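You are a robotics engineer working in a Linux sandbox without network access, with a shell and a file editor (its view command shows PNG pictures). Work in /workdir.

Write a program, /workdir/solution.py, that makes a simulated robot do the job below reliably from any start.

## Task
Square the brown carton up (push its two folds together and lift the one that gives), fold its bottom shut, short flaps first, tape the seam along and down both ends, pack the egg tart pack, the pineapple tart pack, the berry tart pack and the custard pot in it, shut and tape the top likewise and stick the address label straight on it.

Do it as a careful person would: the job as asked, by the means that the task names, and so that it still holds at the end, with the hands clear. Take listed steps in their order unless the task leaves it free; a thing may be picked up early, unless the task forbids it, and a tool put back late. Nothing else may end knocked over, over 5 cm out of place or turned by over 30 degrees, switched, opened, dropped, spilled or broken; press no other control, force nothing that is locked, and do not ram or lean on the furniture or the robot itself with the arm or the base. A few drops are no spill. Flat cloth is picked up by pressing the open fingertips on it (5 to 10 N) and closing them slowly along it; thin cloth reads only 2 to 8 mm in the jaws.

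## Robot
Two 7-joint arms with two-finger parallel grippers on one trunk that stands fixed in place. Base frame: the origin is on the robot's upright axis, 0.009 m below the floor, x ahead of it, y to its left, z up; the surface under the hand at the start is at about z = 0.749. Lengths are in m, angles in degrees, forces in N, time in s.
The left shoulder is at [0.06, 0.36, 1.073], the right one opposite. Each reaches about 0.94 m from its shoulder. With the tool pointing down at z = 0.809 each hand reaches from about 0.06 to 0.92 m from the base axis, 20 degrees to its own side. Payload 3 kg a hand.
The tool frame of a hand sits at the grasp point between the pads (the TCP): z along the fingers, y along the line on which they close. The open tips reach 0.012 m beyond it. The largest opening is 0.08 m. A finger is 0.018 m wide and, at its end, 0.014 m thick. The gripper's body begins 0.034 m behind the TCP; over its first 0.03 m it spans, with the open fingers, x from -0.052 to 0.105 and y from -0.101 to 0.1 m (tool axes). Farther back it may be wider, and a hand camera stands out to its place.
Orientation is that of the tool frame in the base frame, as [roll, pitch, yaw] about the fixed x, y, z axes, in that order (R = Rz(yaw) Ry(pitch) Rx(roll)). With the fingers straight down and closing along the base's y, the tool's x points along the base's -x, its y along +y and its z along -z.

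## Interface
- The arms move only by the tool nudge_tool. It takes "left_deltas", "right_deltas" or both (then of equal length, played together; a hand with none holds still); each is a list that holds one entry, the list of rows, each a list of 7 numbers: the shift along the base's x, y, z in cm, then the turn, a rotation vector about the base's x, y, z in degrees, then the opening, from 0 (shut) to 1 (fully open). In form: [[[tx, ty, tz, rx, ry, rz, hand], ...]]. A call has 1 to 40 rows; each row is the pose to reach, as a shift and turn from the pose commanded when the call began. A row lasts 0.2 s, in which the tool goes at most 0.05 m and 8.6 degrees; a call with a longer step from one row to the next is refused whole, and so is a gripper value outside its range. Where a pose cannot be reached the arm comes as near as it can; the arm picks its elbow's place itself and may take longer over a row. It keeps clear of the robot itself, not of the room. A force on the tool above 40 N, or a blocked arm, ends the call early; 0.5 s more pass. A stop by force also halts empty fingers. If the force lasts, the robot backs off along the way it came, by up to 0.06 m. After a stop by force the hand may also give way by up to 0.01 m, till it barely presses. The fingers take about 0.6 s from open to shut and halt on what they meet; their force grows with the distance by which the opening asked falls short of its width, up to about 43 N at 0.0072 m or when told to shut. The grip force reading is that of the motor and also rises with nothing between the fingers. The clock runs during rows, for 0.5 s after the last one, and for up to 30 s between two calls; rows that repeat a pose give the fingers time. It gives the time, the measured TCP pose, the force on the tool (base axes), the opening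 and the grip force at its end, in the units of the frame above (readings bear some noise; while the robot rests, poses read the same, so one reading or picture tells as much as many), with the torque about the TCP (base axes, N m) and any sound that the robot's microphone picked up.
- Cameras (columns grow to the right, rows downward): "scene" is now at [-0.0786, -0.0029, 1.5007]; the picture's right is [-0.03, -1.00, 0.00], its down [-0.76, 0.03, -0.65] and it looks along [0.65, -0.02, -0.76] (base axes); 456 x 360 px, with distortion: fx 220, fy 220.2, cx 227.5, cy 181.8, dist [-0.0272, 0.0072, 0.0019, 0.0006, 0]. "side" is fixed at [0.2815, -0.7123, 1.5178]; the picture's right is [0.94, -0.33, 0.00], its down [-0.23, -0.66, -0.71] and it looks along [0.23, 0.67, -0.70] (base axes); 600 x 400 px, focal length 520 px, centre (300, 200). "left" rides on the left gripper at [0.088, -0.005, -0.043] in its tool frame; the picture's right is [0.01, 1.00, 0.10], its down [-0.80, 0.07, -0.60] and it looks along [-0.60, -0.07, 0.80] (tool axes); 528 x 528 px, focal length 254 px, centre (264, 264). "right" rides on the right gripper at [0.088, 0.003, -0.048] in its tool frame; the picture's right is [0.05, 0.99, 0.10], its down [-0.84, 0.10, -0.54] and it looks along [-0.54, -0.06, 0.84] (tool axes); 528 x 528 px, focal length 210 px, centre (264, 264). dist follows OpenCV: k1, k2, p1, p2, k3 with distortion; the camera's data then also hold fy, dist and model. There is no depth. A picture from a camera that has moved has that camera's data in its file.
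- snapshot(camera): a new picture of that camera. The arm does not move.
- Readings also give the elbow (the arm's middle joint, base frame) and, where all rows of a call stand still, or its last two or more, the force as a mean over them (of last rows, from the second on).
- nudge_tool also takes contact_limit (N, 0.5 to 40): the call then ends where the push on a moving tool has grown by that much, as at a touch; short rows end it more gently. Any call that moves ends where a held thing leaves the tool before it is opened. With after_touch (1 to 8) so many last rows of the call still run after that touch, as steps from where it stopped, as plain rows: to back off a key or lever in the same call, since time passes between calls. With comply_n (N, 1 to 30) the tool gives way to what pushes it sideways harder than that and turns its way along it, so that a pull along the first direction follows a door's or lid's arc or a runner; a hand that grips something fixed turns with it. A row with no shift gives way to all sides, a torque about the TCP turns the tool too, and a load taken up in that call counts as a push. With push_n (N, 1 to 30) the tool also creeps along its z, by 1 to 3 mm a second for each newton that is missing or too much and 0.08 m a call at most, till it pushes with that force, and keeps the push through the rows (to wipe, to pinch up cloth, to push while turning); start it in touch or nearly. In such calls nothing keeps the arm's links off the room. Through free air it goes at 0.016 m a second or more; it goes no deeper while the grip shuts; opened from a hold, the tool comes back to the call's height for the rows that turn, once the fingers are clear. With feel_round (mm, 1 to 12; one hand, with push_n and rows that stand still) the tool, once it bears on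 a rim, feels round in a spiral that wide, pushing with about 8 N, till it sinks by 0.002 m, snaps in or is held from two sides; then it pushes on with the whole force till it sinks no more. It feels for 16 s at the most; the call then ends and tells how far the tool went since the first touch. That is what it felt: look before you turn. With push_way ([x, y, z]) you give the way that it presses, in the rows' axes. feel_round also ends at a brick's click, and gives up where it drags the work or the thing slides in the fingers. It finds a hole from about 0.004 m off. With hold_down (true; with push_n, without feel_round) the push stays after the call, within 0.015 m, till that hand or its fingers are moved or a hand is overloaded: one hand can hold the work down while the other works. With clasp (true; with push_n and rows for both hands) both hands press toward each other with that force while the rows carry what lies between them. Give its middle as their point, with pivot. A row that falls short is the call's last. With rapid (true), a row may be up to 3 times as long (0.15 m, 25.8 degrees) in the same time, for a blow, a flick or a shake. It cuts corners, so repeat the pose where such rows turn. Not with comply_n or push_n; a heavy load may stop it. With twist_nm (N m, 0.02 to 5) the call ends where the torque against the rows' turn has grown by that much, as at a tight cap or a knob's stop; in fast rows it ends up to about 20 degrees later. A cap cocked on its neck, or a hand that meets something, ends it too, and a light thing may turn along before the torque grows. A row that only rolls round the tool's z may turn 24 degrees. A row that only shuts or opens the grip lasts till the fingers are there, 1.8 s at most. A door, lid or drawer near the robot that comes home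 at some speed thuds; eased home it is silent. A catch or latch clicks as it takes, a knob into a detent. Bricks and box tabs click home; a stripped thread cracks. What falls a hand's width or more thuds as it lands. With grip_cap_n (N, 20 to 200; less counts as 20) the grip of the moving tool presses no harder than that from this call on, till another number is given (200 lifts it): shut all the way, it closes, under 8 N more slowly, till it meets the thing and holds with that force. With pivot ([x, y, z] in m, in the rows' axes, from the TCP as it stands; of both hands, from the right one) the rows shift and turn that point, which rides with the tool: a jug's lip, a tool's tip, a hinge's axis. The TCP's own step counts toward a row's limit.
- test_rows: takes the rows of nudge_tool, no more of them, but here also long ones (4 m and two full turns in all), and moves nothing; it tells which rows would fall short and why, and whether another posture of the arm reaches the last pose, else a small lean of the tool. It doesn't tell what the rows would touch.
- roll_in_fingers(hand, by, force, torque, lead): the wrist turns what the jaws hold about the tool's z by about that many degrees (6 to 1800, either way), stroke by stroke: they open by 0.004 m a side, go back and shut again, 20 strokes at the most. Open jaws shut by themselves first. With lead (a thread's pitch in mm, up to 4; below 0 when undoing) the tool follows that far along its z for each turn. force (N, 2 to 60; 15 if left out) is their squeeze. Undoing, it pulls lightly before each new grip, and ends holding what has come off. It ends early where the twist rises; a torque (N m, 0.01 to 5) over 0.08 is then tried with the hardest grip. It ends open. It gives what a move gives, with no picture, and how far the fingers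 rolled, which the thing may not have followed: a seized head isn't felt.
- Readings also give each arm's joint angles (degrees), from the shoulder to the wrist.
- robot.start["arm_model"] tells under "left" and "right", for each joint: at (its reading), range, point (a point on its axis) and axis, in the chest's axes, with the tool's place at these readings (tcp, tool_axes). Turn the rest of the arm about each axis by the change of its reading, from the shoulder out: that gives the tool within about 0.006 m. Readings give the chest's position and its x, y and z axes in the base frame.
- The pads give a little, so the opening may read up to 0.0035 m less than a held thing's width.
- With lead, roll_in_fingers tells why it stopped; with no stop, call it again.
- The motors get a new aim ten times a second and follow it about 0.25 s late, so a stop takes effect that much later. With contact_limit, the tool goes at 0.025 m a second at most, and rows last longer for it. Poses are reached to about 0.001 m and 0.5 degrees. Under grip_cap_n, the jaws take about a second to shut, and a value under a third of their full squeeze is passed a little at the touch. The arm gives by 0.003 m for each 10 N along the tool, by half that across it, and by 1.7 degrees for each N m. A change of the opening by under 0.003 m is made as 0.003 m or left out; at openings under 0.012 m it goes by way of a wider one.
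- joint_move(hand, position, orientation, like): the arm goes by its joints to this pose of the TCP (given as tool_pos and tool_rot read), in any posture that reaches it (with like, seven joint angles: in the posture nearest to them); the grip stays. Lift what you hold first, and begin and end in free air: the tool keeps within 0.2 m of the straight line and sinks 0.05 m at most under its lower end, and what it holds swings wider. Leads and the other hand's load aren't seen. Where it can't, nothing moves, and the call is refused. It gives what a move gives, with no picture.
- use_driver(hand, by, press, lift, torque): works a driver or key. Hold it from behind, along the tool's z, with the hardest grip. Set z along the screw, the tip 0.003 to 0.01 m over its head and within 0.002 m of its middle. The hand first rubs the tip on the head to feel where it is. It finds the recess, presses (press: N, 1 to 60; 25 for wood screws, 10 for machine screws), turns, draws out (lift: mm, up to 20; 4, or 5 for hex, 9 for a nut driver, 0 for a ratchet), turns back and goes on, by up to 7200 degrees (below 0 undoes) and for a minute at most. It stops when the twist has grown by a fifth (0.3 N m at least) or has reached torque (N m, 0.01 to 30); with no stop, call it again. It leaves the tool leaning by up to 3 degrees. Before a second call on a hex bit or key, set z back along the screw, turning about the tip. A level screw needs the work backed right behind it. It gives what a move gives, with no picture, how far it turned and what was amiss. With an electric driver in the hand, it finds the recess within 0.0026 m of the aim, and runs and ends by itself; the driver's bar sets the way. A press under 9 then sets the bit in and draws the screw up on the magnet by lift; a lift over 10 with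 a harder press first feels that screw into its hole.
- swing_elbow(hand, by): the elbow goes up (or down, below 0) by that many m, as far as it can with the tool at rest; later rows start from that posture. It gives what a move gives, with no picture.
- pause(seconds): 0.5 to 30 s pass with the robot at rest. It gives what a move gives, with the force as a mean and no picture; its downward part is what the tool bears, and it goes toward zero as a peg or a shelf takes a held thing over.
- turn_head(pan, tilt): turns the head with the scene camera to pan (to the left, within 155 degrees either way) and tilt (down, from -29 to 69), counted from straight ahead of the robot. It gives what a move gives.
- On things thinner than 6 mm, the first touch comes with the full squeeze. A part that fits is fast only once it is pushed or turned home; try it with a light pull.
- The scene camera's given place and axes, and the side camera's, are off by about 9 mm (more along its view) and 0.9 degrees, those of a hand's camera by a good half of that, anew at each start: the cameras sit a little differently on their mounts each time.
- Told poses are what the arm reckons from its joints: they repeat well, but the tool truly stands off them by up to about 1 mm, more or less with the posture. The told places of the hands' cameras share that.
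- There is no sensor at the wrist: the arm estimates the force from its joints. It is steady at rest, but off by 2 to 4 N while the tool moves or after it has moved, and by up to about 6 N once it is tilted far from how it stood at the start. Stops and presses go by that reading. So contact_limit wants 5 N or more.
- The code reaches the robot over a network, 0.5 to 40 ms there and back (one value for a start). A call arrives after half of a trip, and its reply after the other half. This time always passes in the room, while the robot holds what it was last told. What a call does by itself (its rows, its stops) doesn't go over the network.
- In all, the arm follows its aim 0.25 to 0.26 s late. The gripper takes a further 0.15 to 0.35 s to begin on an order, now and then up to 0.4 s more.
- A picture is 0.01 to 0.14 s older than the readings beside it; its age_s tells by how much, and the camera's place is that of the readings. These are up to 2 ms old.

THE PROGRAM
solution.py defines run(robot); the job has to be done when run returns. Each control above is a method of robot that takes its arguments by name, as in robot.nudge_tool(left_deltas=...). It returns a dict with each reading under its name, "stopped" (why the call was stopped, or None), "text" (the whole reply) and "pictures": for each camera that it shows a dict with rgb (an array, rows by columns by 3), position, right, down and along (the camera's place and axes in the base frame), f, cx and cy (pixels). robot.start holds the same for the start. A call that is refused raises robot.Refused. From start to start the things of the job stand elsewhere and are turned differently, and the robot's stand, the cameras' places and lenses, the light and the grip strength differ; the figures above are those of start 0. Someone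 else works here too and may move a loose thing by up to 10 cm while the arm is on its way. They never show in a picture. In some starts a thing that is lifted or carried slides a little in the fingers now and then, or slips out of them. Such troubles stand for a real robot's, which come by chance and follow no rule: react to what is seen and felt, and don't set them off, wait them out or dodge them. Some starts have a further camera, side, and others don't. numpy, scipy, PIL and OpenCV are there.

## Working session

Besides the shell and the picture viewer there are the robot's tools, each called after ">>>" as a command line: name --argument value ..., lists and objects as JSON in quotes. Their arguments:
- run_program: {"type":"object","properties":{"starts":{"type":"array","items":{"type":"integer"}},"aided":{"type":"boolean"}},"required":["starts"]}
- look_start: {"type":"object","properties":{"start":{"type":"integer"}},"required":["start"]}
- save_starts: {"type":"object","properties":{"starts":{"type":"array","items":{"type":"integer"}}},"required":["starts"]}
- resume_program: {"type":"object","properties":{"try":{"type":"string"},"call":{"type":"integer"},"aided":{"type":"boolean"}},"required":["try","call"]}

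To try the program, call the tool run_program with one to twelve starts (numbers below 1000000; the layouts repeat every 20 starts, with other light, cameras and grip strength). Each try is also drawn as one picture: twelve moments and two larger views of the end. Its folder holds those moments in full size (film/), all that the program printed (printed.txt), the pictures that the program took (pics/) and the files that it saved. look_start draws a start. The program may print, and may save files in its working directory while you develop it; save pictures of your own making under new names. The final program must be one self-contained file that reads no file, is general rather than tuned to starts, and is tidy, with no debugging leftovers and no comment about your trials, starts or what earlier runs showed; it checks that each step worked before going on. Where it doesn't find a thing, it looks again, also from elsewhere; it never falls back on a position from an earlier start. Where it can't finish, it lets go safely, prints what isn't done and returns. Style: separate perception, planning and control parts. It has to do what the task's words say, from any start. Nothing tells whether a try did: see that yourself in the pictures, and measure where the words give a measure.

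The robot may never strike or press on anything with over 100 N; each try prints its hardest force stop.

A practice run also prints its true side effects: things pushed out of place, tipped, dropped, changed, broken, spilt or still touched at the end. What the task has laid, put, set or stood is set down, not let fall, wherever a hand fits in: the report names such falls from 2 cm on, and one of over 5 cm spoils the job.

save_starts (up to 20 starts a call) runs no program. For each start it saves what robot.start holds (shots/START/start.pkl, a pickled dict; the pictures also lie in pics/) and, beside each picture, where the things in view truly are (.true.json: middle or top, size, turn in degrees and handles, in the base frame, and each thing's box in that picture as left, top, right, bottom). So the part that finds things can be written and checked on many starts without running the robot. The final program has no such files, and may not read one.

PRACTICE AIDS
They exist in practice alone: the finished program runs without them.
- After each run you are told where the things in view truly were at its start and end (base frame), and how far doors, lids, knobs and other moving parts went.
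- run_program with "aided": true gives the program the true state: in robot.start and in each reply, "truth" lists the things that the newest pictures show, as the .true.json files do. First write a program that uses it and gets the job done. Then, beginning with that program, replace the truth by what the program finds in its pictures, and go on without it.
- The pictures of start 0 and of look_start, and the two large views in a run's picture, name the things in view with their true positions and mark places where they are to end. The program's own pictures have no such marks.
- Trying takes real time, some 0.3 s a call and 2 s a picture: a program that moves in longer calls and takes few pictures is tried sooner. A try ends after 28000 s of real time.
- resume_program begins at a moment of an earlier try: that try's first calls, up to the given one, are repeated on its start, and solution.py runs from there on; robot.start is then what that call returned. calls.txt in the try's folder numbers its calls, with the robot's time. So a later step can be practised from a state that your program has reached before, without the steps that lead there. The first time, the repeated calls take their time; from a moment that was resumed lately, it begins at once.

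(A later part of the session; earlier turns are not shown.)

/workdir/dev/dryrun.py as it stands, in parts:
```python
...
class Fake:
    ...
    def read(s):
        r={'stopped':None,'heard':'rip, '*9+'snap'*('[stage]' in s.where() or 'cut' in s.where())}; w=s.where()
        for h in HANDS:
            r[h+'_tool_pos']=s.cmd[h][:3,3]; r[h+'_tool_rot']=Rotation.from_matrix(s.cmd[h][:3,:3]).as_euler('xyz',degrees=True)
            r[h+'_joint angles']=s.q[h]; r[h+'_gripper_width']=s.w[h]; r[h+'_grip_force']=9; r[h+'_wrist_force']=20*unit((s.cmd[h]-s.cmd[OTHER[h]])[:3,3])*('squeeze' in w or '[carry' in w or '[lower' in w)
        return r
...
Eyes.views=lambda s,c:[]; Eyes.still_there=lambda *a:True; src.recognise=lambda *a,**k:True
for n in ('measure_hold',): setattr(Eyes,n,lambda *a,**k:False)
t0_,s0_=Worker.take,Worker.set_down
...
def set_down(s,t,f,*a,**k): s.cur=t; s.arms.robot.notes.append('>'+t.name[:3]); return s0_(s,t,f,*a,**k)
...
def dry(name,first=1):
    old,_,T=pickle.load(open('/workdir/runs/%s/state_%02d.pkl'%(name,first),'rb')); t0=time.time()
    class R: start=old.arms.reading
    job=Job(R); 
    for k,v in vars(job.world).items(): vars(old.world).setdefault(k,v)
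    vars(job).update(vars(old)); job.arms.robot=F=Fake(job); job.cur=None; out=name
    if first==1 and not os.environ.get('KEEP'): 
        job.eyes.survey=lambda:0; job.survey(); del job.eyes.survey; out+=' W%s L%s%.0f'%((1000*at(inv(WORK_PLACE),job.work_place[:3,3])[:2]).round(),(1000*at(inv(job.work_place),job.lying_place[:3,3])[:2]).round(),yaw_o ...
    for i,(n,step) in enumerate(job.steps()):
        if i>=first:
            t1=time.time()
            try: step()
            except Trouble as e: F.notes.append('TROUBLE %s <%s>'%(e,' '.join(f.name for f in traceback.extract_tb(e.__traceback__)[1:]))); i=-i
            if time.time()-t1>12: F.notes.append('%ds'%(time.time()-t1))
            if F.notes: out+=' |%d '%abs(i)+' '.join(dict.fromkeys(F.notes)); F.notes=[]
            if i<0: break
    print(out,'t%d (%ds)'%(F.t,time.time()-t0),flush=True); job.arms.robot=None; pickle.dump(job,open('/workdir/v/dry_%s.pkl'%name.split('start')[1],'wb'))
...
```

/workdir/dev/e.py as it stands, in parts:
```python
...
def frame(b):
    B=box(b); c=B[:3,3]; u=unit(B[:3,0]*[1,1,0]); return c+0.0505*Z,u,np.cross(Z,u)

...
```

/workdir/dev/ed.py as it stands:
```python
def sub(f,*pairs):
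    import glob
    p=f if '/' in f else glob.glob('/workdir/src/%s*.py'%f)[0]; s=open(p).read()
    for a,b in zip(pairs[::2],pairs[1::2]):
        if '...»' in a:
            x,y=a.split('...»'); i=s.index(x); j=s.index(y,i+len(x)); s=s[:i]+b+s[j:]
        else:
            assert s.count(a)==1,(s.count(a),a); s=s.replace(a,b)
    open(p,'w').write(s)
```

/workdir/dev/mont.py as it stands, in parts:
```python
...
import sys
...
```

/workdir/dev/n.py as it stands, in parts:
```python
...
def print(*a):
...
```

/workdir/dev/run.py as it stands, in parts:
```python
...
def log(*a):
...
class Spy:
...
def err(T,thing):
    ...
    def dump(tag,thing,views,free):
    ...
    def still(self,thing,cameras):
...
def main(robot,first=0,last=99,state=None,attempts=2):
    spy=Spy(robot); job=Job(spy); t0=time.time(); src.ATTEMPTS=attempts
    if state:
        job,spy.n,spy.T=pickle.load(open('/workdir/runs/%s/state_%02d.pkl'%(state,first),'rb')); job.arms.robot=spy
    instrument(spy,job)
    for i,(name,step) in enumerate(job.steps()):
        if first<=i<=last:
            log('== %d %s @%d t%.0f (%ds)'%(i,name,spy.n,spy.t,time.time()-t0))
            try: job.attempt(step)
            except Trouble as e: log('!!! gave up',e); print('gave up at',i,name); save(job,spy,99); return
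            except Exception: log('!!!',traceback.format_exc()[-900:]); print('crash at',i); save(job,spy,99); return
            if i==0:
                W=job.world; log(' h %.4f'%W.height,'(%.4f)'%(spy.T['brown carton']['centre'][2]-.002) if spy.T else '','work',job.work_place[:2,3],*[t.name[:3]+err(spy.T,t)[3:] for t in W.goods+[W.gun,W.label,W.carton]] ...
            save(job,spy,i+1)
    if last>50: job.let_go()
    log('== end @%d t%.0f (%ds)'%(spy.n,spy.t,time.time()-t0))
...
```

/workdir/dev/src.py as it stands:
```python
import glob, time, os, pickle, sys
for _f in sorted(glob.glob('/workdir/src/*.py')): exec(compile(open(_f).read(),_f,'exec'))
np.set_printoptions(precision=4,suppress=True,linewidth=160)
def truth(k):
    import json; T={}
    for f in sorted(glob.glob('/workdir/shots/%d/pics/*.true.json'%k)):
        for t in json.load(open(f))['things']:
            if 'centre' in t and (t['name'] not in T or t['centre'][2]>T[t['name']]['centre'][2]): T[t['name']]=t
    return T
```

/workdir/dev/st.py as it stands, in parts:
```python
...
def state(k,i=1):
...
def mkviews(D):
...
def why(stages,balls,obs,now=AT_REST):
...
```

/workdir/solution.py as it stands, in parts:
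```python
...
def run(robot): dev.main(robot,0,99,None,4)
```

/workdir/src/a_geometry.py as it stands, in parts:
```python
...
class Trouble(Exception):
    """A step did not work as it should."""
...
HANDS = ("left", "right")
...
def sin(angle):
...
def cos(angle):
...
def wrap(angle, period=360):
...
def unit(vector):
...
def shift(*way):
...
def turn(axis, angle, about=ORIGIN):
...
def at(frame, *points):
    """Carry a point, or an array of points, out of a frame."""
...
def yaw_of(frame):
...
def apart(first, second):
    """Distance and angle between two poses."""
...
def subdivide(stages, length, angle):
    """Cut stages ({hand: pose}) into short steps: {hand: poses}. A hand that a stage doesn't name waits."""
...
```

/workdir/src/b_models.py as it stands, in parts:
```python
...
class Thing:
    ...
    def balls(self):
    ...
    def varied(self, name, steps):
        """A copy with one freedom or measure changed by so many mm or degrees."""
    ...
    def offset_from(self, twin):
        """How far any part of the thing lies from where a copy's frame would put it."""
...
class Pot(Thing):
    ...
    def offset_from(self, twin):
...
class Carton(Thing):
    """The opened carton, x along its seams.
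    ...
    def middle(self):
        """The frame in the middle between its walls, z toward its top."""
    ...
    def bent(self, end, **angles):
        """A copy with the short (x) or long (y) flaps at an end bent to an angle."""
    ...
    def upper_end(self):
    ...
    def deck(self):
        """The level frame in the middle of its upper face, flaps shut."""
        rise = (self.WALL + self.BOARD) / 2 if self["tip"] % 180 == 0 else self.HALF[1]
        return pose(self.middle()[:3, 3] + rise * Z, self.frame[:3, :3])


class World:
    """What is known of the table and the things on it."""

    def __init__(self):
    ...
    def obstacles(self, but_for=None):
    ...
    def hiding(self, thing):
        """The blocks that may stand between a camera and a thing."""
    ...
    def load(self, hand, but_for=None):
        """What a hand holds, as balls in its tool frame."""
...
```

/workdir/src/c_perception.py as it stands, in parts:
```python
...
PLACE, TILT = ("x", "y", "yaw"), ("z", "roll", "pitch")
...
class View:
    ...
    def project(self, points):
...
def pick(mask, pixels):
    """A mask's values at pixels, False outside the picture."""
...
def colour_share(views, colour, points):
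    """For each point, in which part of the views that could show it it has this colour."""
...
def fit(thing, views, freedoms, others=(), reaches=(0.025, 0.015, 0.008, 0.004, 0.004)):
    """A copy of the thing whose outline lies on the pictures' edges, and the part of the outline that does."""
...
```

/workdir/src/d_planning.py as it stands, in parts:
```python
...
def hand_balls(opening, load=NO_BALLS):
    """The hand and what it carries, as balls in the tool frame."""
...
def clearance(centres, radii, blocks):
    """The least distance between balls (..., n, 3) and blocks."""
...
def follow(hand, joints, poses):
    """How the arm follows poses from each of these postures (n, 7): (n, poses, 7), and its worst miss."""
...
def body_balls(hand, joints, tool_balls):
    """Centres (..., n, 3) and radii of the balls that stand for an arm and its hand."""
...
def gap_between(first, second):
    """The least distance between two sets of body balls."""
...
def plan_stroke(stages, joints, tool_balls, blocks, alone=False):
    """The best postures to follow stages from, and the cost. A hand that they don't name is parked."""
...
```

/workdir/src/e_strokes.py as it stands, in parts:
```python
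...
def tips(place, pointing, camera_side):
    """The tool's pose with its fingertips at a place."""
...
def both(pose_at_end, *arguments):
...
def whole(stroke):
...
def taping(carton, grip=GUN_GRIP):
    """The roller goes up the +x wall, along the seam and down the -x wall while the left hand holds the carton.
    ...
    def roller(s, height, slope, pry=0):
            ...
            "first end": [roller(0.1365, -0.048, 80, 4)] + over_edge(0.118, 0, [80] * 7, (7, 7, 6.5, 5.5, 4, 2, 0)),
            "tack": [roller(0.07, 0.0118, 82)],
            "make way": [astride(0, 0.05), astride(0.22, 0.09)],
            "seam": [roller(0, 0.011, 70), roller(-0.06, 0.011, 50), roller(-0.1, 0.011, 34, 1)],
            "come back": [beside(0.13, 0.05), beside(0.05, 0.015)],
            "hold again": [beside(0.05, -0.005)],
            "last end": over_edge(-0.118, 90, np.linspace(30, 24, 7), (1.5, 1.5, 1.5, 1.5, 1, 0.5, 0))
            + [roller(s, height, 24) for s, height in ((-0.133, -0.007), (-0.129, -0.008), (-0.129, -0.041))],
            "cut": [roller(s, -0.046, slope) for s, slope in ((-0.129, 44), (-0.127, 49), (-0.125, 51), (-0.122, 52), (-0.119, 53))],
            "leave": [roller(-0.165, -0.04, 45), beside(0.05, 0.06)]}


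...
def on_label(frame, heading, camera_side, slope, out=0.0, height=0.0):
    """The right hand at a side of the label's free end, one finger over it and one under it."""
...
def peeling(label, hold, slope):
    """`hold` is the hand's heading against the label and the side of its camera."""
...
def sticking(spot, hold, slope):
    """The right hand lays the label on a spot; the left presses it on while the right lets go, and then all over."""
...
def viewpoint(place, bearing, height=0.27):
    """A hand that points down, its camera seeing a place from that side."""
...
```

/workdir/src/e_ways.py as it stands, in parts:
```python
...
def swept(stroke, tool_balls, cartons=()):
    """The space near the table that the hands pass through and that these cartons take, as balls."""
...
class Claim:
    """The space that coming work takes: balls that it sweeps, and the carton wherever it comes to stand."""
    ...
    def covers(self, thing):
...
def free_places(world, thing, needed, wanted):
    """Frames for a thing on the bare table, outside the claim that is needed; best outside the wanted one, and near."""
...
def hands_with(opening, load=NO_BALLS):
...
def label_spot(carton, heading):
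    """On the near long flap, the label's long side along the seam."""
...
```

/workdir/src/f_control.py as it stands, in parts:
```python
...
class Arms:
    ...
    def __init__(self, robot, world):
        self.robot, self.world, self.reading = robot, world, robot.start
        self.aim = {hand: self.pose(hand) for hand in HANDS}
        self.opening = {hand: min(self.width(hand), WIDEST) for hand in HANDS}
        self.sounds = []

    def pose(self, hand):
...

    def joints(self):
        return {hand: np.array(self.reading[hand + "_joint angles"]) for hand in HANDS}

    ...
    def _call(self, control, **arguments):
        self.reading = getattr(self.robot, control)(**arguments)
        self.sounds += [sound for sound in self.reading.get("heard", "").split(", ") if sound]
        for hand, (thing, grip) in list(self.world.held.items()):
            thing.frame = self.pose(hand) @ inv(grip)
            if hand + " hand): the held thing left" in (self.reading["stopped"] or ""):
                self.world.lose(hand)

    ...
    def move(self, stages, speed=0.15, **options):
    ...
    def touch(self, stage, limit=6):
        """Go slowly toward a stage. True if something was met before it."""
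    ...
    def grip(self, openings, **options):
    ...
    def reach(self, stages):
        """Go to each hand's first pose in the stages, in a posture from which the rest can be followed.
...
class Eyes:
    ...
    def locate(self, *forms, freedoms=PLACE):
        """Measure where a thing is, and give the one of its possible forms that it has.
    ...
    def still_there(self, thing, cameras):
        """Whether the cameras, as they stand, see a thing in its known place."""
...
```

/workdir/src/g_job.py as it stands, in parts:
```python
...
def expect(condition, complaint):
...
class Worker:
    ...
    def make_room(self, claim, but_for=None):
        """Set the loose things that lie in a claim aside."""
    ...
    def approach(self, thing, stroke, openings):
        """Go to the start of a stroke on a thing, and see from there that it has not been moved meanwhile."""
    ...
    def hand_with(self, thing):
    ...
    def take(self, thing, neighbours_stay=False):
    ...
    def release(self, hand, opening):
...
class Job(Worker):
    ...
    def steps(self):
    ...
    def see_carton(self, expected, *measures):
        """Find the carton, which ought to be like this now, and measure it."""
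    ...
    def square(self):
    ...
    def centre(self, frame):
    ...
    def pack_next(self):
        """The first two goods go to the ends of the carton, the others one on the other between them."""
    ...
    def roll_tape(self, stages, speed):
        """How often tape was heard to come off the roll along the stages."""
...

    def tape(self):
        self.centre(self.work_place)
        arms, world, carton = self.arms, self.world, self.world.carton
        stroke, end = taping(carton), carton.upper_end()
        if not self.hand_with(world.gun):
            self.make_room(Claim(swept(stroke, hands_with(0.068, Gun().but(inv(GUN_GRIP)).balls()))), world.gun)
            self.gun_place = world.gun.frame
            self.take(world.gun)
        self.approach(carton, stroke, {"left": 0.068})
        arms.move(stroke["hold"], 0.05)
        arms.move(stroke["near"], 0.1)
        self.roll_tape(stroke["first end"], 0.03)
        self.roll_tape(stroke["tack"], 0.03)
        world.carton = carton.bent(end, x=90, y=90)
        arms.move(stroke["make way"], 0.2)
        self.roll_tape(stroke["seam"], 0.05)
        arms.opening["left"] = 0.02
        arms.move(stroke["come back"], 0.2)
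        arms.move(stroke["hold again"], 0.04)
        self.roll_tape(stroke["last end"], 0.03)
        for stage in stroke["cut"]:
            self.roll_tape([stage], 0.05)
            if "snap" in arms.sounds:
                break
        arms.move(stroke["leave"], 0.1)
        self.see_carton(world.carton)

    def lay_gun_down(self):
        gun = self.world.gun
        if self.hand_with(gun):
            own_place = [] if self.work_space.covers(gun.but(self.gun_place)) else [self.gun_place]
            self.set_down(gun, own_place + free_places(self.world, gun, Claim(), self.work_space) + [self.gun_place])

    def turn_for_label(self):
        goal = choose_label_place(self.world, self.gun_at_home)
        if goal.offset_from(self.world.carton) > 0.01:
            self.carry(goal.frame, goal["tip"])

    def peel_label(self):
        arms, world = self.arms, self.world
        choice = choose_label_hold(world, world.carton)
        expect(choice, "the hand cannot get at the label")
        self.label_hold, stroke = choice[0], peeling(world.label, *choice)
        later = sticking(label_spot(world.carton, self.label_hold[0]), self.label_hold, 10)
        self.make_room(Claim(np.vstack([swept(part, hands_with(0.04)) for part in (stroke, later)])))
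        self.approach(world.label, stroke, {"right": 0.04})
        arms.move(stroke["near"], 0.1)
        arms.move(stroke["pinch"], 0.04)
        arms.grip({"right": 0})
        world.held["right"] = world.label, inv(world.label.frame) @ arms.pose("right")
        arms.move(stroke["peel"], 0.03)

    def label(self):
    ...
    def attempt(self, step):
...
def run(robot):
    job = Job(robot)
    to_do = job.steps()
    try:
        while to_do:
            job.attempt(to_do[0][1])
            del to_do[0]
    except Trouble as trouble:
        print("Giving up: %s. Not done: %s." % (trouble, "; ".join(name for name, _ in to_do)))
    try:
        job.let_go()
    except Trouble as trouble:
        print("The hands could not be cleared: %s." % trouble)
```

```bash
cd /workdir/dev && sed -n 215,329p ../src/c_perception.py | awk '/^def take_stock|^def find_table|^def before_leaflet/{skip=1} /^def /{if($0!~/^def (take_stock|find_table|before_leaflet)/)skip=0} !skip' | head -70; cat > /tmp/t3.py <<'E'
import sys; sys.path.insert(0,'/workdir/dev')
from st import *
import collections
rng=np.random.default_rng(0); R=collections.defaultdict(list)
for f in sorted(glob.glob('/workdir/runs/071_start2[569]/still_*.pkl')):
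    D=pickle.load(open(f,'rb')); t=D['thing']
    if not isinstance(t,(Gun,Pot)): continue
    V=mkviews(D); d=round(V[0].frame[2,3]-t.frame[2,3],2)
    for k in range(6):
        a=rng.uniform(0,360); r=rng.uniform(.02,.1); b=t.but(shift(r*cos(a),r*sin(a),0)@t.frame)
        tw,s=fit(b,V,PLACE,D['others'],(0.012,0.008,0.004))
        if tw.offset_from(b)<.01: R[t.name,d].append(round(s,2))
for k in sorted(R): print(k,sorted(R[k])[::-1][:6],len(R[k]))
E
python3 /tmp/t3.py | sed 's/np.float64//g'
```

```text
        for name, steps in zip(freedoms, change):
            thing = thing.varied(name, steps)
    return thing, (abs(gaps - slopes @ change) < 2).sum() / (len(gaps) + 4)


def right_way_round(blank, views):
    """The blank, or a copy turned half round, whichever has its slots where the pictures show dark lines."""
    def contrast(twin):
        lines = [pick(view.hsv[..., 2] * ~view.covered, view.project(at(twin.frame, twin.SLOTS))) for view in views]
        return ((np.median(lines, axis=1) - np.min(lines, axis=1)) * np.all(lines, axis=1)).sum()

    return max(blank, blank.but(blank.frame @ turn(Z, 180)), key=contrast)


def recognise(world, thing, views, freedoms=PLACE, anywhere=False):
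    """Update a thing from pictures, seeking it where it was or anywhere on the table. Gives the fit, 0 if it is poor."""
    starts = [thing]
    if anywhere:
        level = world.height + (thing.FEEDER_HEIGHT if thing is world.label else 0)
        starts += guess(thing, views, TABLE_GRID[world.table.distance(TABLE_GRID + 0.5 * Z) < 0.03] + level * Z)
    twin, score = max((fit(start, views, freedoms, world.hiding(thing)) for start in starts), key=lambda found: found[1])
    if score < GOOD_FIT:
        return 0
    thing.become(right_way_round(twin, views) if isinstance(thing, Blank) and anywhere else twin)
    return score


('custard pot', (0.11)) [(0.05), (0.05), (0.04), (0.03), (0.03), (0.02)] 32
('custard pot', (0.12)) [(0.0), (0.0), (0.0)] 3
('custard pot', (0.13)) [(0.14), (0.09), (0.08), (0.07), (0.06), (0.05)] 19
('custard pot', (0.14)) [(0.0), (0.0), (0.0), (0.0), (0.0), (0.0)] 12
('custard pot', (0.2)) [(0.03), (0.0), (0.0), (0.0), (0.0), (0.0)] 34
('custard pot', (0.21)) [(0.0), (0.0), (0.0), (0.0)] 4
('tape gun', (0.1)) [(0.1), (0.03), (0.03)] 3
('tape gun', (0.11)) [(0.11), (0.04)] 2
('tape gun', (0.13)) [(0.18), (0.16), (0.11), (0.1), (0.08), (0.03)] 13
('tape gun', (0.14)) [(0.03), (0.0)] 2
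('tape gun', (0.19)) [(0.25), (0.07), (0.06), (0.01), (0.01), (0.0)] 6
('tape gun', (0.2)) [(0.29), (0.27), (0.07), (0.06), (0.04), (0.01)] 7
```

```bash
cd /workdir && dev/lg 071_start27 19 20 200 | head -32; dev/lg 071_start30 20 20 200 | tail -9; grep -n "" runs/071_start27/calls.txt | sed -n '640,642p' | cut -c1-300
```

```text
== 19 turn the carton for the label @586 t909 (1419s)
 still#595 carton 0.82 off 2 err -0.8,0.9,0.1 
 .596 near L[0,0,2] w60.1 R[2,-2,-1] w60.1 
 .597 squeeze L[-2,3,2] w60.1 R[2,-5,0] w60.1 
 .598 squeeze L[-2,4,2] w60.1 R[3,-8,-1] w60.1 
 .599 squeeze L[-4,9,3] w60.1 R[5,-11,0] w60.1 
 .600 squeeze L[-6,12,3] w60.1 R[7,-13,-2] w60.1 
 .601 squeeze L[-8,16,4] w60.1g1 R[9,-17,-2] w60.1 
 .602 carry],0.1,turning=25) L[-18,6,2] w60.1 R[17,-8,0] w60.1 
 .603 touch(*[lower],limit=10) L[-2,-2,1] w60.1 R[2,-2,-2] w60.1 !{'stopped': 'row 3 (left hand): touch'}
 .604 leave L[0,-1,1] w60.1 R[2,-1,-1] w60.1 
 see#611 carton lrs 0.92 moved 5 err -0.6,1.0,0.0 
== 20 stick the label on @611 t945 (1476s)
 see#616 address l rs 0.92 moved 2 err 1.2,0.8,-0.1 
 still#620 address l 0.96 off 1 err 1.2,0.8,-0.1 
 .621 near R[1,-2,-1] w39.9 
 .622 pinch R[2,-2,-1] w39.9 
 .623 grip({right: 0}) R[1,-3,3] w0.2 
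 .624 peel R[1,-3,0] w0.2 
 still#633 carton 0.71 off 1 err -0.6,1.0,0.0 
 .634 lay L[1,0,3] w30.0 R[-2,-2,2] w0.2 
 .635 near L[0,-1,1] w30.0 
 .636 pin L[-1,-2,9] w30.0 
 .637 grip({hand: opening}) R[-2,-1,7] w11.5 
 .638 let go R[-1,-2,0] w12.2 
 .639 leave L[0,-1,2] w30.0 R[-1,-2,1] w12.2 
 .640 rub L[-1,-1,2] w30.0 !{'stopped': 'row 36 (left hand): the force on the tool passed its limit at 40 N (the readings are from after the stop)'}
!! Trouble: a move was cut short (stopped in row 36 (left hand): the force on the tool passed its limit at 40 N (the readings are from after the stop); the commanded pose is now the measured one).
 .642 withdraw(hand) L[0,0,1] w30.0 
 .645 world.carton = eyes.locate(world.c L[-1,-1,2] w80.0 R[2,0,0] w79.6 
 see#649 carton lrs 0.87 moved 0 err -0.4,0.6,-0.0 
 see#655 address l lrs 0.97 moved 6 err 0.4,-0.1,0.0 
 .646 lay L[2,-1,1] w29.0 R[1,-2,3] w0.2 
 .647 near L[0,1,0] w29.0 
 .648 pin L[-2,-1,7] w29.3 
 .649 grip({hand: opening}) R[2,-1,10] w11.3 
 .650 let go R[2,1,0] w12.2 
 .651 leave L[1,0,0] w29.0 R[2,0,0] w12.2 
 .652 rub L[-1,0,0] w29.0 
 .653 rub L[0,0,0] w29.0 
 see#660 address l lrs 0.96 moved 5 err 0.3,0.0,-0.0 
640:640 1003.3 s nudge_tool
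641:641 1004.8 s pause
642:642 1006.5 s nudge_tool
```

```bash
cd /workdir/dev && cat > /tmp/t4.py <<'E'
import sys; sys.path.insert(0,'/workdir/dev')
from st import *
for k in (27,29,30):
    job=state('071_start%d'%k,99 if k==27 else 21); W=job.world; hold=job.label_hold
    st=sticking(label_spot(W.carton,hold[0]),hold,10); stages=whole(st)
    print(k,hold,why(stages,hands_with(.03),W.obstacles()),[round(g['height'],4) for g in W.goods])
    g,c=plan_stroke(stages,AT_REST,hands_with(.03),W.obstacles()); rows=subdivide(stages,.02,10)
    B={h:body_balls(h,follow(h,g[h][None],rows[h])[0][0],hand_balls(.03)) for h in HANDS}
    print((1000*gap_between(*B.values())).round()[-30:])
    C,R=B['left']; print([round(1000*clearance(C[i,:12],R[:12],W.fixed+ROBOT_BLOCKS).min()) for i in range(-30,0,3)])
E
python3 /tmp/t4.py; ls ../runs/071_start27/film
```

```text
27 (-90, -1) 0.20 l[j2=37@26/36 link156 col286 miss0] r[j5=114@2/36 link156 col128 miss0] gap30@27 [np.float64(0.0342), np.float64(0.0342), np.float64(0.0342), np.float64(0.0587)]
[ 80.  78.  88.  99. 101. 101.  99.  90.  83.  78.  80.  80.  78.  61.  46.  30.  35.  35.  30.  39.  50.  54.  60.  60.  54.  64.  72.  80.  90. 101.]
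[199, 194, 194, 200, 200, 195, 195, 183, 183, 187]
29 (90, -1) 0.23 l[j2=37@31/36 link161 col292 miss0] r[j5=144@1/36 link165 col65 miss0] gap30@24 [np.float64(0.0319), np.float64(0.0319), np.float64(0.0319), np.float64(0.0601)]
[ 70.  78.  85.  91.  83.  83.  91.  90.  83.  78.  80.  80.  78.  61.  46.  30.  35.  35.  30.  39.  50.  53.  42.  42.  53.  64.  72.  80.  90. 101.]
[200, 201, 201, 201, 201, 188, 188, 197, 197, 200]
30 (90, -1) 0.20 l[j2=37@31/36 link156 col286 miss0] r[j4=156@12/36 link162 col69 miss0] gap30@27 [np.float64(0.032), np.float64(0.032), np.float64(0.032), np.float64(0.0559)]
[ 80.  78.  88.  99.  91.  91.  99.  90.  83.  78.  80.  80.  78.  61.  46.  30.  35.  35.  30.  39.  50.  54.  52.  52.  54.  64.  72.  80.  90. 101.]
[198, 199, 199, 192, 192, 181, 181, 194, 194, 194]
00_0s.png
01_85s.png
02_172s.png
03_275s.png
04_446s.png
05_536s.png
06_664s.png
07_763s.png
08_945s.png
09_1015s.png
10_1026s.png
11_1034s.png
```

```bash
cd /workdir && python3 - <<'E'
import glob,re
for f in sorted(glob.glob('runs/0[67][019]_start*/log.txt')):
    if f<'runs/069': continue
    s=open(f).read(); out=[]
    for part in s.split('\n== ')[1:]:
        n=part.split()[0]
        if n in('6','17'):
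            out.append('T'+n+':'+'/'.join(str(l.count('rip'))+'s'*l.count('snap') for l in part.split('\n') if 'move(stages, speed)' in l)+('+S' if any('snap' in l and 'move(stages' not in l for l in part.split('\n')) else ''))
        if n in('1','5','16','10'): out+= [n+':'+','.join(re.findall(r'[yw]=(-?\d+)',part))]
        if n in('11','12','13','14'):
            m=re.findall(r'see#\d+ (\w\w)[\w ]+ [lr] ([\d.]+) moved (\d+) err ([-\d.,]+)',part)
            if m: m=m[-1]; out.append('%s%s m%s e%.0f'%(m[0],m[1][1:],m[2],max(abs(float(x)) for x in m[3].split(',')[:2])))
    if len(out)>2: print(f[5:16],*out)
E
```

```text
069_start20 1:0 5:52,51 T6:2/1/4/2/1/0s 10:-51,-49
069_start21 1:-0 5:51,52 T6:2/1/4/3/0/0s 10:-52,-51 eg.49 m0 e2
069_start22 1:0 5:53,52 T6:2/2/4/3/0/0s 10:-50,-50 eg.88 m4 e0
069_start23 1:0 5:53,51 T6:2/1/4/3/0/0s 10:-50,-50 eg.76 m3 e1 pi.94 m3 e1 be.86 m4 e1 cu.88 m2 e0 16:52,55 T17:2/1/4/3/3sss
070_start20 1:0 5:52,50 T6:2/2/4/3/0/0s 10:-50,-49 eg.92 m3 e1
070_start24 1:0 5:53,50 T6:2/1/4/3/0/0s 10:-49,-50 eg.70 m4 e1 pi.95 m3 e1 be.95 m3 e1 cu.90 m5 e0 16:52,54 T17:2/1/4/3/1s+S
070_start25 1:0 5:53,53 T6:2/1/4/1/0/0s 10:-50,-50 eg.73 m6 e2 pi.93 m5 e1 be.88 m4 e1 cu.92 m4 e1 16:53,53 T17:2/2/4/2/0/0s
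070_start26 1:0 5:52,51 T6:2/1/4/3/0/0s 10:-50,-50 eg.16 m0 e54 pi.71 m6 e1
070_start28 1:0 5:52,52 T6:2/1/4/3/0/0s 10:-49,-50 eg.92 m3 e1 pi.95 m1 e1
071_start26 1:-0 5:52,52 T6:2/1/4/3/0/0s 10:-49,-49 eg.56 m13 e1 pi.73 m4 e1 be.94 m3 e0
071_start27 1:-0 5:50,52 T6:2/1/4/3/0/0s 10:-49,-51 eg.67 m28 e2 pi.75 m13 e2 be.84 m1 e1 cu.93 m3 e0 16:52,53 T17:2/1/4/3/2ss+S
071_start29 1:0 5:49,52 T6:2/1/4/3/0/0s 10:-51,-49 eg.62 m3 e1 pi.79 m2 e0 be.95 m2 e0 cu.92 m3 e0 16:52,52 T17:2/1/5/3/1s+S
071_start30 1:-0 5:54,51 T6:2/1/4/3/0/0s 10:-50,-51 eg.94 m4 e2 pi.78 m3 e2 be.95 m5 e3 cu.90 m2 e0 16:52,55 T17:2/1/4/3/1s+S
```

```bash
cd /workdir && ls runs/071_start30/film runs/071_start30/pics | tail -32 | tr '\n' ' '; grep "see#\|still#" runs/071_start30/log.txt | tail -12 | cut -c1-50
```

```text
647_scene.json 647_scene.png 652_right.json 652_right.png 655_right.json 655_right.png 658_right.json 658_right.png 667_right.json 667_right.png 671_right.json 671_right.png 683_left.json 683_left.png 684_right.json 684_right.png 685_scene.json 685_scene.png 698_left.json 698_left.png 699_right.json 699_right.png 700_scene.json 700_scene.png 706_right.json 706_right.png 709_right.json 709_right.png 712_right.json 712_right.png 721_right.json 721_right.png  see#608 address l rs 0.92 moved 0 err -0.0,0.6,0.
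 still#613 tape gun 0.72 off 0 err -0.6,-0.7,-0.1 
 still#616 tape gun 0.66 off 1 err -0.6,-0.7,-0.1 
 still#619 tape gun 0.83 off 1 err -0.6,-0.7,-0.1 
 see#628 tape gun r 0.81 moved 2 err -0.8,-0.6,-0.
 still#632 address l 0.93 off 0 err -0.0,0.6,0.5 
 still#645 carton 0.73 off 1 err -0.5,0.4,0.3 
 see#660 address l lrs 0.96 moved 5 err 0.3,0.0,-0
 still#666 tape gun 0.82 off 0 err -0.8,-0.6,-0.4 
 still#669 tape gun 0.75 off 0 err -0.8,-0.6,-0.4 
 still#672 tape gun 0.75 off 1 err -0.8,-0.6,-0.4 
 see#681 tape gun r 0.72 moved 3 err -1.1,-0.4,-0.
```

```bash
cd /workdir && rm -f v/a.png; python3 dev/mont.py v/a.png 2 1 runs/071_start30/pics/698_left.png runs/071_start30/pics/699_right.png
```

```text
(no output)
```

View /workdir/v/a.png

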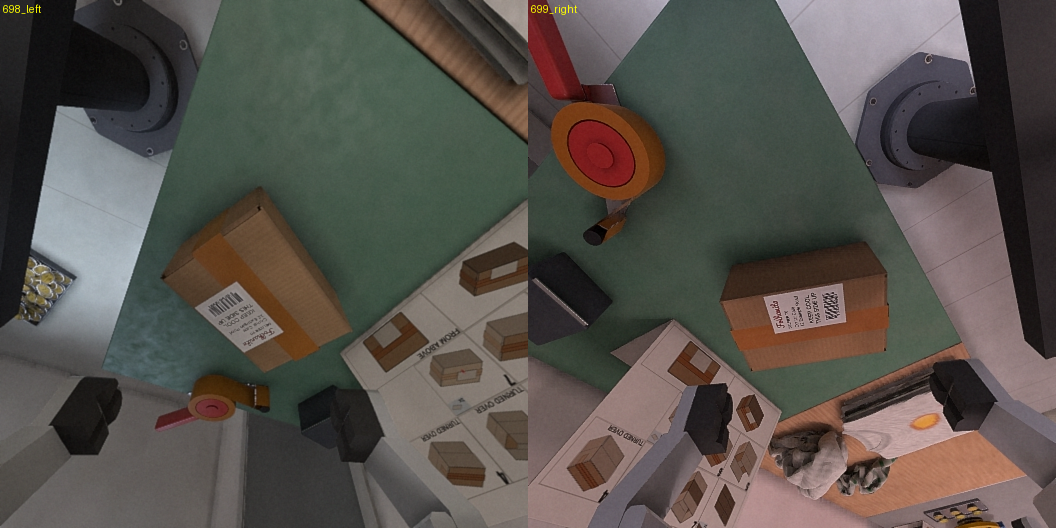

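```bash
cd /workdir/dev && cat > /tmp/t5.py <<'E'
import sys; sys.path.insert(0,'/workdir/dev')
from st import *
import re
for k in (27,29,30):
    s=open('/workdir/runs/071_start%d/log.txt'%k).read()
    for part in s.split('\n== ')[1:]:
        n=part.split()[0]
        if n in('3','4','14','15'):
            c=re.findall(r'see#(\d+) carton',part)[-1]; D=pickle.load(open('/workdir/runs/071_start%d/look_%04d.pkl'%(k,int(c)),'rb')); V=mkviews(D)
            t,_=fit(D['thing'],V,PLACE,D['others']); e=t.upper_end(); a=87 if e=='bottom' else 70
            print(k,n,['%.2f'%fit(t.but(**{e+'+x':p,e+'-x':q}),V,PLACE,D['others'],(0.004,))[1] for p,q in ((a,a),(a,0),(0,a),(0,0))])
E
python3 /tmp/t5.py
```

```text
27 3 ['0.62', '0.65', '0.74', '0.77']
27 4 ['0.74', '0.71', '0.71', '0.68']
27 14 ['0.73', '0.78', '0.81', '0.85']
27 15 ['0.85', '0.81', '0.76', '0.72']
29 3 ['0.63', '0.64', '0.74', '0.74']
29 4 ['0.75', '0.73', '0.69', '0.67']
29 14 ['0.67', '0.70', '0.74', '0.78']
29 15 ['0.79', '0.76', '0.70', '0.66']
30 3 ['0.68', '0.73', '0.77', '0.83']
30 4 ['0.73', '0.75', '0.69', '0.70']
30 14 ['0.69', '0.73', '0.75', '0.79']
30 15 ['0.81', '0.79', '0.74', '0.68']
```

```bash
cd /workdir/dev && python3 - <<'E'
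from ed import sub
sub('c','GOOD_FIT, SURE_FIT = 0.55, 0.7','FAINT_FIT, GOOD_FIT, SURE_FIT = 0.27, 0.55, 0.7',
'def recognise(world','''def fits_best(world, thing, rivals, views):
    """Whether no other form of a thing agrees clearly better with the pictures."""
    own, *others = (fit(form, views, PLACE, world.hiding(thing), (0.004,))[1] for form in (thing, *rivals))
    return own > max(others) - 0.04


def taped_length(views, face, length):
    """How much of a face's x axis, up to a length, shows tape, which is of a fuller colour than the card beside it."""
    def saturation(view, sideways):
        spots = [[(along, side, 0) for side in sideways] for along in np.arange(0.001, length, 0.002)]
        return np.median(pick(view.hsv[..., 1] * ~view.covered, view.project(at(face, spots))), axis=1)

    taped = [saturation(view, (-0.012, 0, 0.012)) - saturation(view, (-0.055, -0.04, 0.04, 0.055)) > 0.05
             for view in views if unit(view.frame[:3, 3] - face[:3, 3]) @ face[:3, 2] > 0.3]
    return length * np.any(taped, axis=0).mean()


def recognise(world''')
sub('f','''    def still_there(self, thing, cameras):...»    def measure_hold''','''    def still_there(self, thing, cameras, least_fit=FAINT_FIT):
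        """Whether the cameras, as they stand, see a thing in its known place."""
        views, shifts = self.views(cameras), (0,) if isinstance(thing, (Pot, Gun)) else (-50, 50, -25, 25, 0)
        fits = [fit(thing.varied("x", steps), views, PLACE, self.world.hiding(thing), (0.012, 0.008, 0.004)) for steps in shifts]
        twin, score = max(fits, key=lambda found: found[1])
        return score > least_fit and twin.offset_from(thing) < 0.01

    def sees_colour(self, thing, camera):
        """Whether a camera sees a thing's colour where its top should be."""
        spots = [(x, y, thing["height"]) for x in (-0.02, -0.01, 0, 0.01, 0.02) for y in (-0.01, 0, 0.01)]
        return colour_share(self.views([camera]), thing.colour, at(thing.frame, spots)).mean() > 0.3

    def measure_tape(self):
        """How much of the carton's upper seam is taped, and how far the tape goes down each end."""
        carton = self.world.carton
        edges = {hand: carton.deck() @ turn(Z, 90 - 90 * end) @ shift(carton.HALF[0], 0, 0) for hand, end in END.items()}
        self.arms.reach([{hand: viewpoint(edge[:3, 3], yaw_of(edge), 0.16) for hand, edge in edges.items()}])
        self.arms.grip(dict.fromkeys(HANDS, WIDEST))
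        views = self.views(CAMERAS)
        recognise(self.world, carton, views)
        return (sum(taped_length(views, edge @ turn(Z, 180), carton.HALF[0]) for edge in edges.values()),
                [taped_length(views, edge @ turn(Y, 90), 0.05) for edge in edges.values()])

''')
sub('e_s','''    """The right hand lays the label on a spot; the left...»def viewpoint''','''    """The right hand lays the label on a spot; the left presses it on while the right lets go."""
    def holder(out, height):
        return on_label(spot, *hold, slope, out, height)

    return {"lay": [{**holder(0, 0.09), **over_label(spot, hold, 0, 0.1, 0.1)}, holder(0, 0.016)],
            "near": [over_label(spot, hold, 0.01, 0.01, 0.015)], "pin": [over_label(spot, hold, 0.01, 0.01, -0.003)],
            "let go": [holder(0, 0.022), holder(0.05, 0.022)],
            "leave": [holder(0.06, 0.08), over_label(spot, hold, 0.01, 0.02, 0.06)]}


def pressing(spot, hold):
    """The left hand presses on each quarter of the label."""
    return {"%+.3f %+.3f" % quarter: [over_label(spot, hold, *quarter, height) for height in (0.04, 0.008, -0.003, 0.04)]
            for quarter in itertools.product((0.028, -0.028), (0.022, -0.022))}


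''','def sticking(spot','''def over_label(spot, hold, x, y, height):
    """The left hand over the label, leaning away from the right one."""
    away = np.sign(hold[0]) * Y
    return {"left": spot @ tips(x * X + y * away + (height + 0.003) * Z, -Z * cos(20) - away * sin(20), away)}


def sticking(spot''')
sub('e_s','{"%+.3f %+.3f" % quarter: [','{quarter: [')
sub('g','''hands + ["scene"] * (thing is self.world.carton)):''','''hands + ["scene"] * (thing is self.world.carton), 0.9 * GOOD_FIT):''',
'''        self.arms.grip({hand: opening})
        return self.world.held.pop(hand)[0]
''','''        thing, _ = self.world.held.pop(hand)
        self.arms.grip({hand: opening})
        return thing
''',
'''
    def let_go(self):...»

class Job''','',
'''        self.work_place = self.lying_place = self.gun_at_home = self.gun_place = self.label_hold = None
''','''        self.work_place = self.lying_place = self.gun_at_home = self.gun_place = self.label_hold = self.label_way = None
        self.strip_laid = self.label_laid = False
''',
'''                ("tape the %s", self.tape), ("lay the gun down after taping the %s", self.lay_gun_down)]''','''                ("tape the %s", self.tape)]''',
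'''(number + 1), self.pack_next) for''','''(number + 1), functools.partial(self.pack, number)) for''',
'''("stick the label on", self.label),
                ("put the gun back", self.return_gun)]''','''("stick the label on", self.label)]''',
'''    def square(self):
        arms, blank''','''    def square(self):
        if isinstance(self.world.carton, Blank):
            self.open_blank()
        skew, = self.see_carton(self.world.carton, "skew")
        expect(abs(skew) < 10, "the carton has not stayed square")

    def open_blank(self):
        arms, blank''',
'''        arms.move(stroke["near"][-1:], 0.04, settle=2)
''','''        expect(self.eyes.still_there(blank, CAMERAS), "the carton has been moved")
        arms.move(stroke["near"][-1:], 0.04, settle=2)
        self.other_cartons = [blank, tube]
''',
'''        skew, = self.see_carton(tube, "skew")
''','''        self.world.carton = tube
''',
'''        self.see_carton(splayed, "top+y", "top-y")
''','''        expect(max(self.see_carton(splayed, "top+y", "top-y")) < -30, "the top flaps have sprung back")
''',
'''    def pack_next(self):...»        self.take(thing)
        if not fit''','''    def pack(self, number):
        """The first two goods go to the ends of the carton, the others one on the other between them."""
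        world, order = self.world, list(self.world.goods)
        if Carton.BOARD + order[2]["height"] + order[3]["height"] > 0.1:
            order.insert(1, order.pop())
        thing, end = order[number], (-1, 1, 0, 0)[number]
        floor = Carton.BOARD + (order[2]["height"] if number == 3 else 0)
        if thing not in world.packed:
            self.put_in(thing, end, floor)
        self.see_carton(world.carton)

    def put_in(self, thing, end, floor):
        arms, world = self.arms, self.world
        self.centre(self.work_place)
''',
'''        recognise(world, thing, self.eyes.views([hand]))
        self.see_carton(world.carton)
''','''        if not (recognise(world, thing, self.eyes.views([hand])) or self.eyes.sees_colour(thing, hand)):
            world.packed.remove(thing)
            raise Trouble("the %s is not to be seen in the carton" % thing.name)
''',
'''        self.see_carton(carton.bent(carton.upper_end(), x=0.58 * min(angles.values())))
''','''        self.see_carton(carton.bent(carton.upper_end(), x=0.58 * min(angles.values())))
        unbent = [world.carton.but(**{carton.upper_end() + side: 0}) for side in ("+x", "-x")]
        expect(fits_best(world, world.carton, unbent, self.eyes.views(CAMERAS)), "a short flap still stands")
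''',
'''        self.see_carton(carton.bent(end, x=85, y=52), end + "+y", end + "-y")
''','''        expect(min(self.see_carton(carton.bent(end, x=85, y=52), end + "+y", end + "-y")) > 35, "a long flap has sprung back")
''')
E
grep -n "^import\|^from" ../src/a_geometry.py
```

```text
6:import copy
7:import itertools
8:import math
10:import cv2
11:import numpy as np
12:from scipy import ndimage
13:from scipy.optimize import least_squares
14:from scipy.sparse.csgraph import dijkstra
15:from scipy.spatial.transform import Rotation
```

```bash
cd /workdir/dev && python3 - <<'E'
from ed import sub
sub('a','import copy\n','import copy\nimport functools\n')
sub('b','''        return pose(self.middle()[:3, 3] + rise * Z, self.frame[:3, :3])
''','''        return pose(self.middle()[:3, 3] + rise * Z, self.frame[:3, :3])

    def seam_end(self, end):
        """The level frame at an end (-1 or 1) of the upper seam, x outward."""
        return self.deck() @ turn(Z, 90 - 90 * end) @ shift(self.HALF[0], 0, 0)
''')
sub('f','''        edges = {hand: carton.deck()...»

    def measure_hold''','''        self.arms.reach([both(lambda end: viewpoint(carton.seam_end(end)[:3, 3], yaw_of(carton.seam_end(end)), 0.16))])
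        self.arms.grip(dict.fromkeys(HANDS, WIDEST))
        views = self.views(CAMERAS)
        if not recognise(self.world, carton, views):
            raise Trouble("the carton is not as it should be after taping")
        edges = [carton.seam_end(end) for end in (-1, 1)]
        return (sum(taped_length(views, edge @ turn(Z, 180), carton.HALF[0]) for edge in edges),
                [taped_length(views, edge @ turn(Y, 90), 0.05) for edge in edges])''')
sub('e_s','''            "cut": [roller(s, -0.046, slope) for s, slope in ((-0.129, 44), (-0.127, 49), (-0.125, 51), (-0.122, 52), (-0.119, 53))],
''','''            "cut": [roller(-0.129, -0.046, slope) for slope in (30, 35, 38, 41, 44)]
            + [roller(s, -0.046, slope) for s, slope in ((-0.128, 47), (-0.127, 49), (-0.125, 51), (-0.122, 52), (-0.119, 53))],
''')
sub('g','''    def roll_tape(self...»    def turn_for_label''','''    def tape(self):
        if not self.strip_laid:
            self.lay_strip()
        gun = self.world.gun
        if self.hand_with(gun):
            own_place = [] if self.work_space.covers(gun.but(self.gun_place)) else [self.gun_place]
            self.set_down(gun, own_place + free_places(self.world, gun, Claim(), self.work_space) + [self.gun_place])
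        seam, ends = self.eyes.measure_tape()
        self.strip_laid = False
        expect(seam > 0.2 and min(ends) > 0.02, "the tape does not cover the seam and both ends")
        self.other_cartons = []

    def lay_strip(self):
        self.centre(self.work_place)
        arms, world, carton = self.arms, self.world, self.world.carton
        stroke = taping(carton)
        if not self.hand_with(world.gun):
            self.make_room(Claim(swept(stroke, hands_with(0.068, Gun().but(inv(GUN_GRIP)).balls()))), world.gun)
            self.gun_place = world.gun.frame
            self.take(world.gun)
        self.approach(carton, stroke, {"left": 0.068})
        arms.move(stroke["hold"], 0.05)
        arms.move(stroke["near"], 0.1)
        arms.move(stroke["first end"], 0.03)
        arms.move(stroke["tack"], 0.03)
        world.carton = carton.bent(carton.upper_end(), x=90, y=90)
        self.other_cartons = [carton]
        arms.move(stroke["make way"], 0.2)
        arms.move(stroke["seam"], 0.05)
        arms.opening["left"] = 0.02
        arms.move(stroke["come back"], 0.2)
        arms.move(stroke["hold again"], 0.04)
        arms.move(stroke["last end"], 0.03)
        for stage in stroke["cut"]:
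            arms.move([stage], 0.05)
            if arms.heard("snap"):
                break
        self.strip_laid = True
        arms.move(stroke["leave"], 0.1)

''','''        self.label_hold, stroke = choice[0], peeling(world.label, *choice)
''','''        self.label_hold, stroke = choice[0], peeling(world.label, *choice)
        self.label_way = whole(stroke)
''','''    def label(self):...»    def attempt''','''    def lay_label(self):
        arms, world = self.arms, self.world
        if not self.hand_with(world.label):
            self.eyes.locate(world.label)
            self.peel_label()
        spot = label_spot(world.carton, self.label_hold[0])
        stroke = sticking(spot, self.label_hold, 10)
        self.approach(world.carton, stroke, {"left": 0.03})
        arms.move(stroke["lay"], 0.04)
        arms.move(stroke["near"], 0.1)
        expect(self.hand_with(world.label), "the label has slipped out")
        arms.touch(*stroke["pin"], limit=12)
        world.held.pop("right", None)
        world.label.frame, self.label_laid = spot, True
        arms.grip({"right": 0.012})
        arms.move(stroke["let go"], 0.02)
        arms.move(stroke["leave"], 0.1)

    def label(self):
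        if not self.label_laid:
            self.lay_label()
        arms, world = self.arms, self.world
        spot = label_spot(world.carton, self.label_hold[0])
        stroke = pressing(spot, self.label_hold)
        self.approach(world.carton, stroke, {"left": 0.03})
        for over, near, down, off in stroke.values():
            arms.move([over, near], 0.1)
            arms.touch(down, limit=10)
            arms.move([off], 0.1)
        self.eyes.locate(world.label)
        expect(apart(world.label.frame, spot)[0] < 0.025 and abs(wrap(yaw_of(world.label.frame) - yaw_of(spot), 180)) < 8,
               "the label does not sit straight on the carton")

    def clear_up(self):
        """Put back what the hands still hold, and the gun, and take the hands out of the way."""
        arms, world, gun = self.arms, self.world, self.world.gun
        for hand, (thing, _) in list(world.held.items()):
            if thing is world.label:
                arms.reach(self.label_way[::-1])
                arms.move(self.label_way[:1:-1], 0.05)
                self.release(hand, 0.04)
                arms.move(self.label_way[1::-1], 0.05)
            elif thing is not gun:
                self.set_down(thing, free_places(world, thing, Claim(), Claim()))
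        if self.gun_at_home and (self.hand_with(gun) or gun.offset_from(self.gun_at_home) > 0.02):
            self.take(gun)
            self.set_down(gun, [self.gun_at_home.frame] + free_places(world, gun, Claim(), Claim()))
            expect(gun.offset_from(self.gun_at_home) < 0.03, "the gun is not back in its place")

''','''        print("Giving up: %s. Not done: %s." % (trouble, "; ".join(name for name, _ in to_do)))
    try:
        job.let_go()
    except Trouble as trouble:
        print("The hands could not be cleared: %s." % trouble)''','''        print("Giving up: %s. Not done: %s." % (trouble, "; ".join(name for name, _ in to_do)))
    for name, step in (("clear up", job.clear_up), ("take the hands away", job.arms.park)):
        try:
            job.attempt(step)
        except Trouble as trouble:
            print("Giving up: %s. Not done: %s." % (trouble, name))''')
sub('f','''        self.sounds = []
''','','''        self.sounds += [sound for sound in self.reading.get("heard", "").split(", ") if sound]
''','','''    def joints(self):''','''    def heard(self, sound):
        return sound in self.reading.get("heard", "")

    def joints(self):''')
sub('/workdir/dev/run.py','''    def still(self,thing,cameras):...»    c0=src''','''    def still(self,thing,cameras,*a):
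        V=[]; self.views=lambda c:(V.extend(v0(self,c)),V)[1]; scores.clear(); ok=s0(self,thing,cameras,*a); del self.views; b=max(scores,key=lambda r:r[1])
        if not ok or b[1]<.6 or isinstance(thing,Blank): dump('still',thing,V,PLACE)
        log(' still#%d'%spy.n,thing.name[:9],'%.2f'%b[1],'off %.0f'%(1000*b[0].offset_from(thing)),err(spy.T,thing),'' if ok else '! NO'); return ok
    t0=src.taped_length; tiles=[]
    def taped(views,face,length):
        r=t0(views,face,length); log(' taped %.0f/%.0f'%(1000*r,1000*length))
        if length<.1:
            v=max(views,key=lambda v:unit(v.frame[:3,3]-face[:3,3])@face[:3,2]); g=np.stack(np.meshgrid(np.arange(-.01,.11,.001),np.arange(-.06,.06,.001),[0],indexing='ij'),-1)[:,:,0]
            tiles.append(cv2.remap(v.rgb,np.float32(v.project(at(face,g))),None,cv2.INTER_LINEAR)); cv2.imwrite('ends.png',np.hstack(tiles)[...,::-1])
        return r
    src.taped_length=taped
''','''    if last>50: job.let_go()''','''    if last>50: log('== 30 clear up @%d'%spy.n); job.attempt(job.clear_up); job.attempt(job.arms.park)''')
sub('/workdir/dev/dryrun.py',"for n in ('measure_hold',)","src.fits_best=lambda *a:True; src.taped_length=lambda v,f,l:l\nfor n in ('measure_hold',)","    vars(job).update(vars(old));","    vars(job).update(vars(old));","enumerate(job.steps()):","enumerate(job.steps()+[('clear',job.clear_up)]):")
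E
./dr 25 28 27 30
```

```text
071_start28 W[0. 0.] L[-15.  30.]-74 |1 >tap |6 >tap |16 >tap |19 >tap t710 (28s)
071_start25 W[ 15. -40.] L[ 0. 30.]-74 |1 >egg >tap |2 >tap |6 >tap |16 >tap |19 >tap t754 (60s)
071_start27 W[0. 0.] L[ 0. 30.]-64 |1 >ber >tap |2 >ber |6 >tap |16 >tap |19 >tap t750 (37s)
071_start30 W[0. 0.] L[ 0. 30.]-64 |1 >ber |2 >cus |3 >tap |6 >tap |16 >tap |18 >tap |19 >tap t747 (34s)
```

```bash
cd /workdir/dev && python3 - <<'E'
from ed import sub
sub('g','''        arms.touch(*stroke["pin"], limit=12)''','''        arms.touch(*stroke["pin"], limit=25)''')
E
./go 0 99 "" 3
```

```text
(no output)
```

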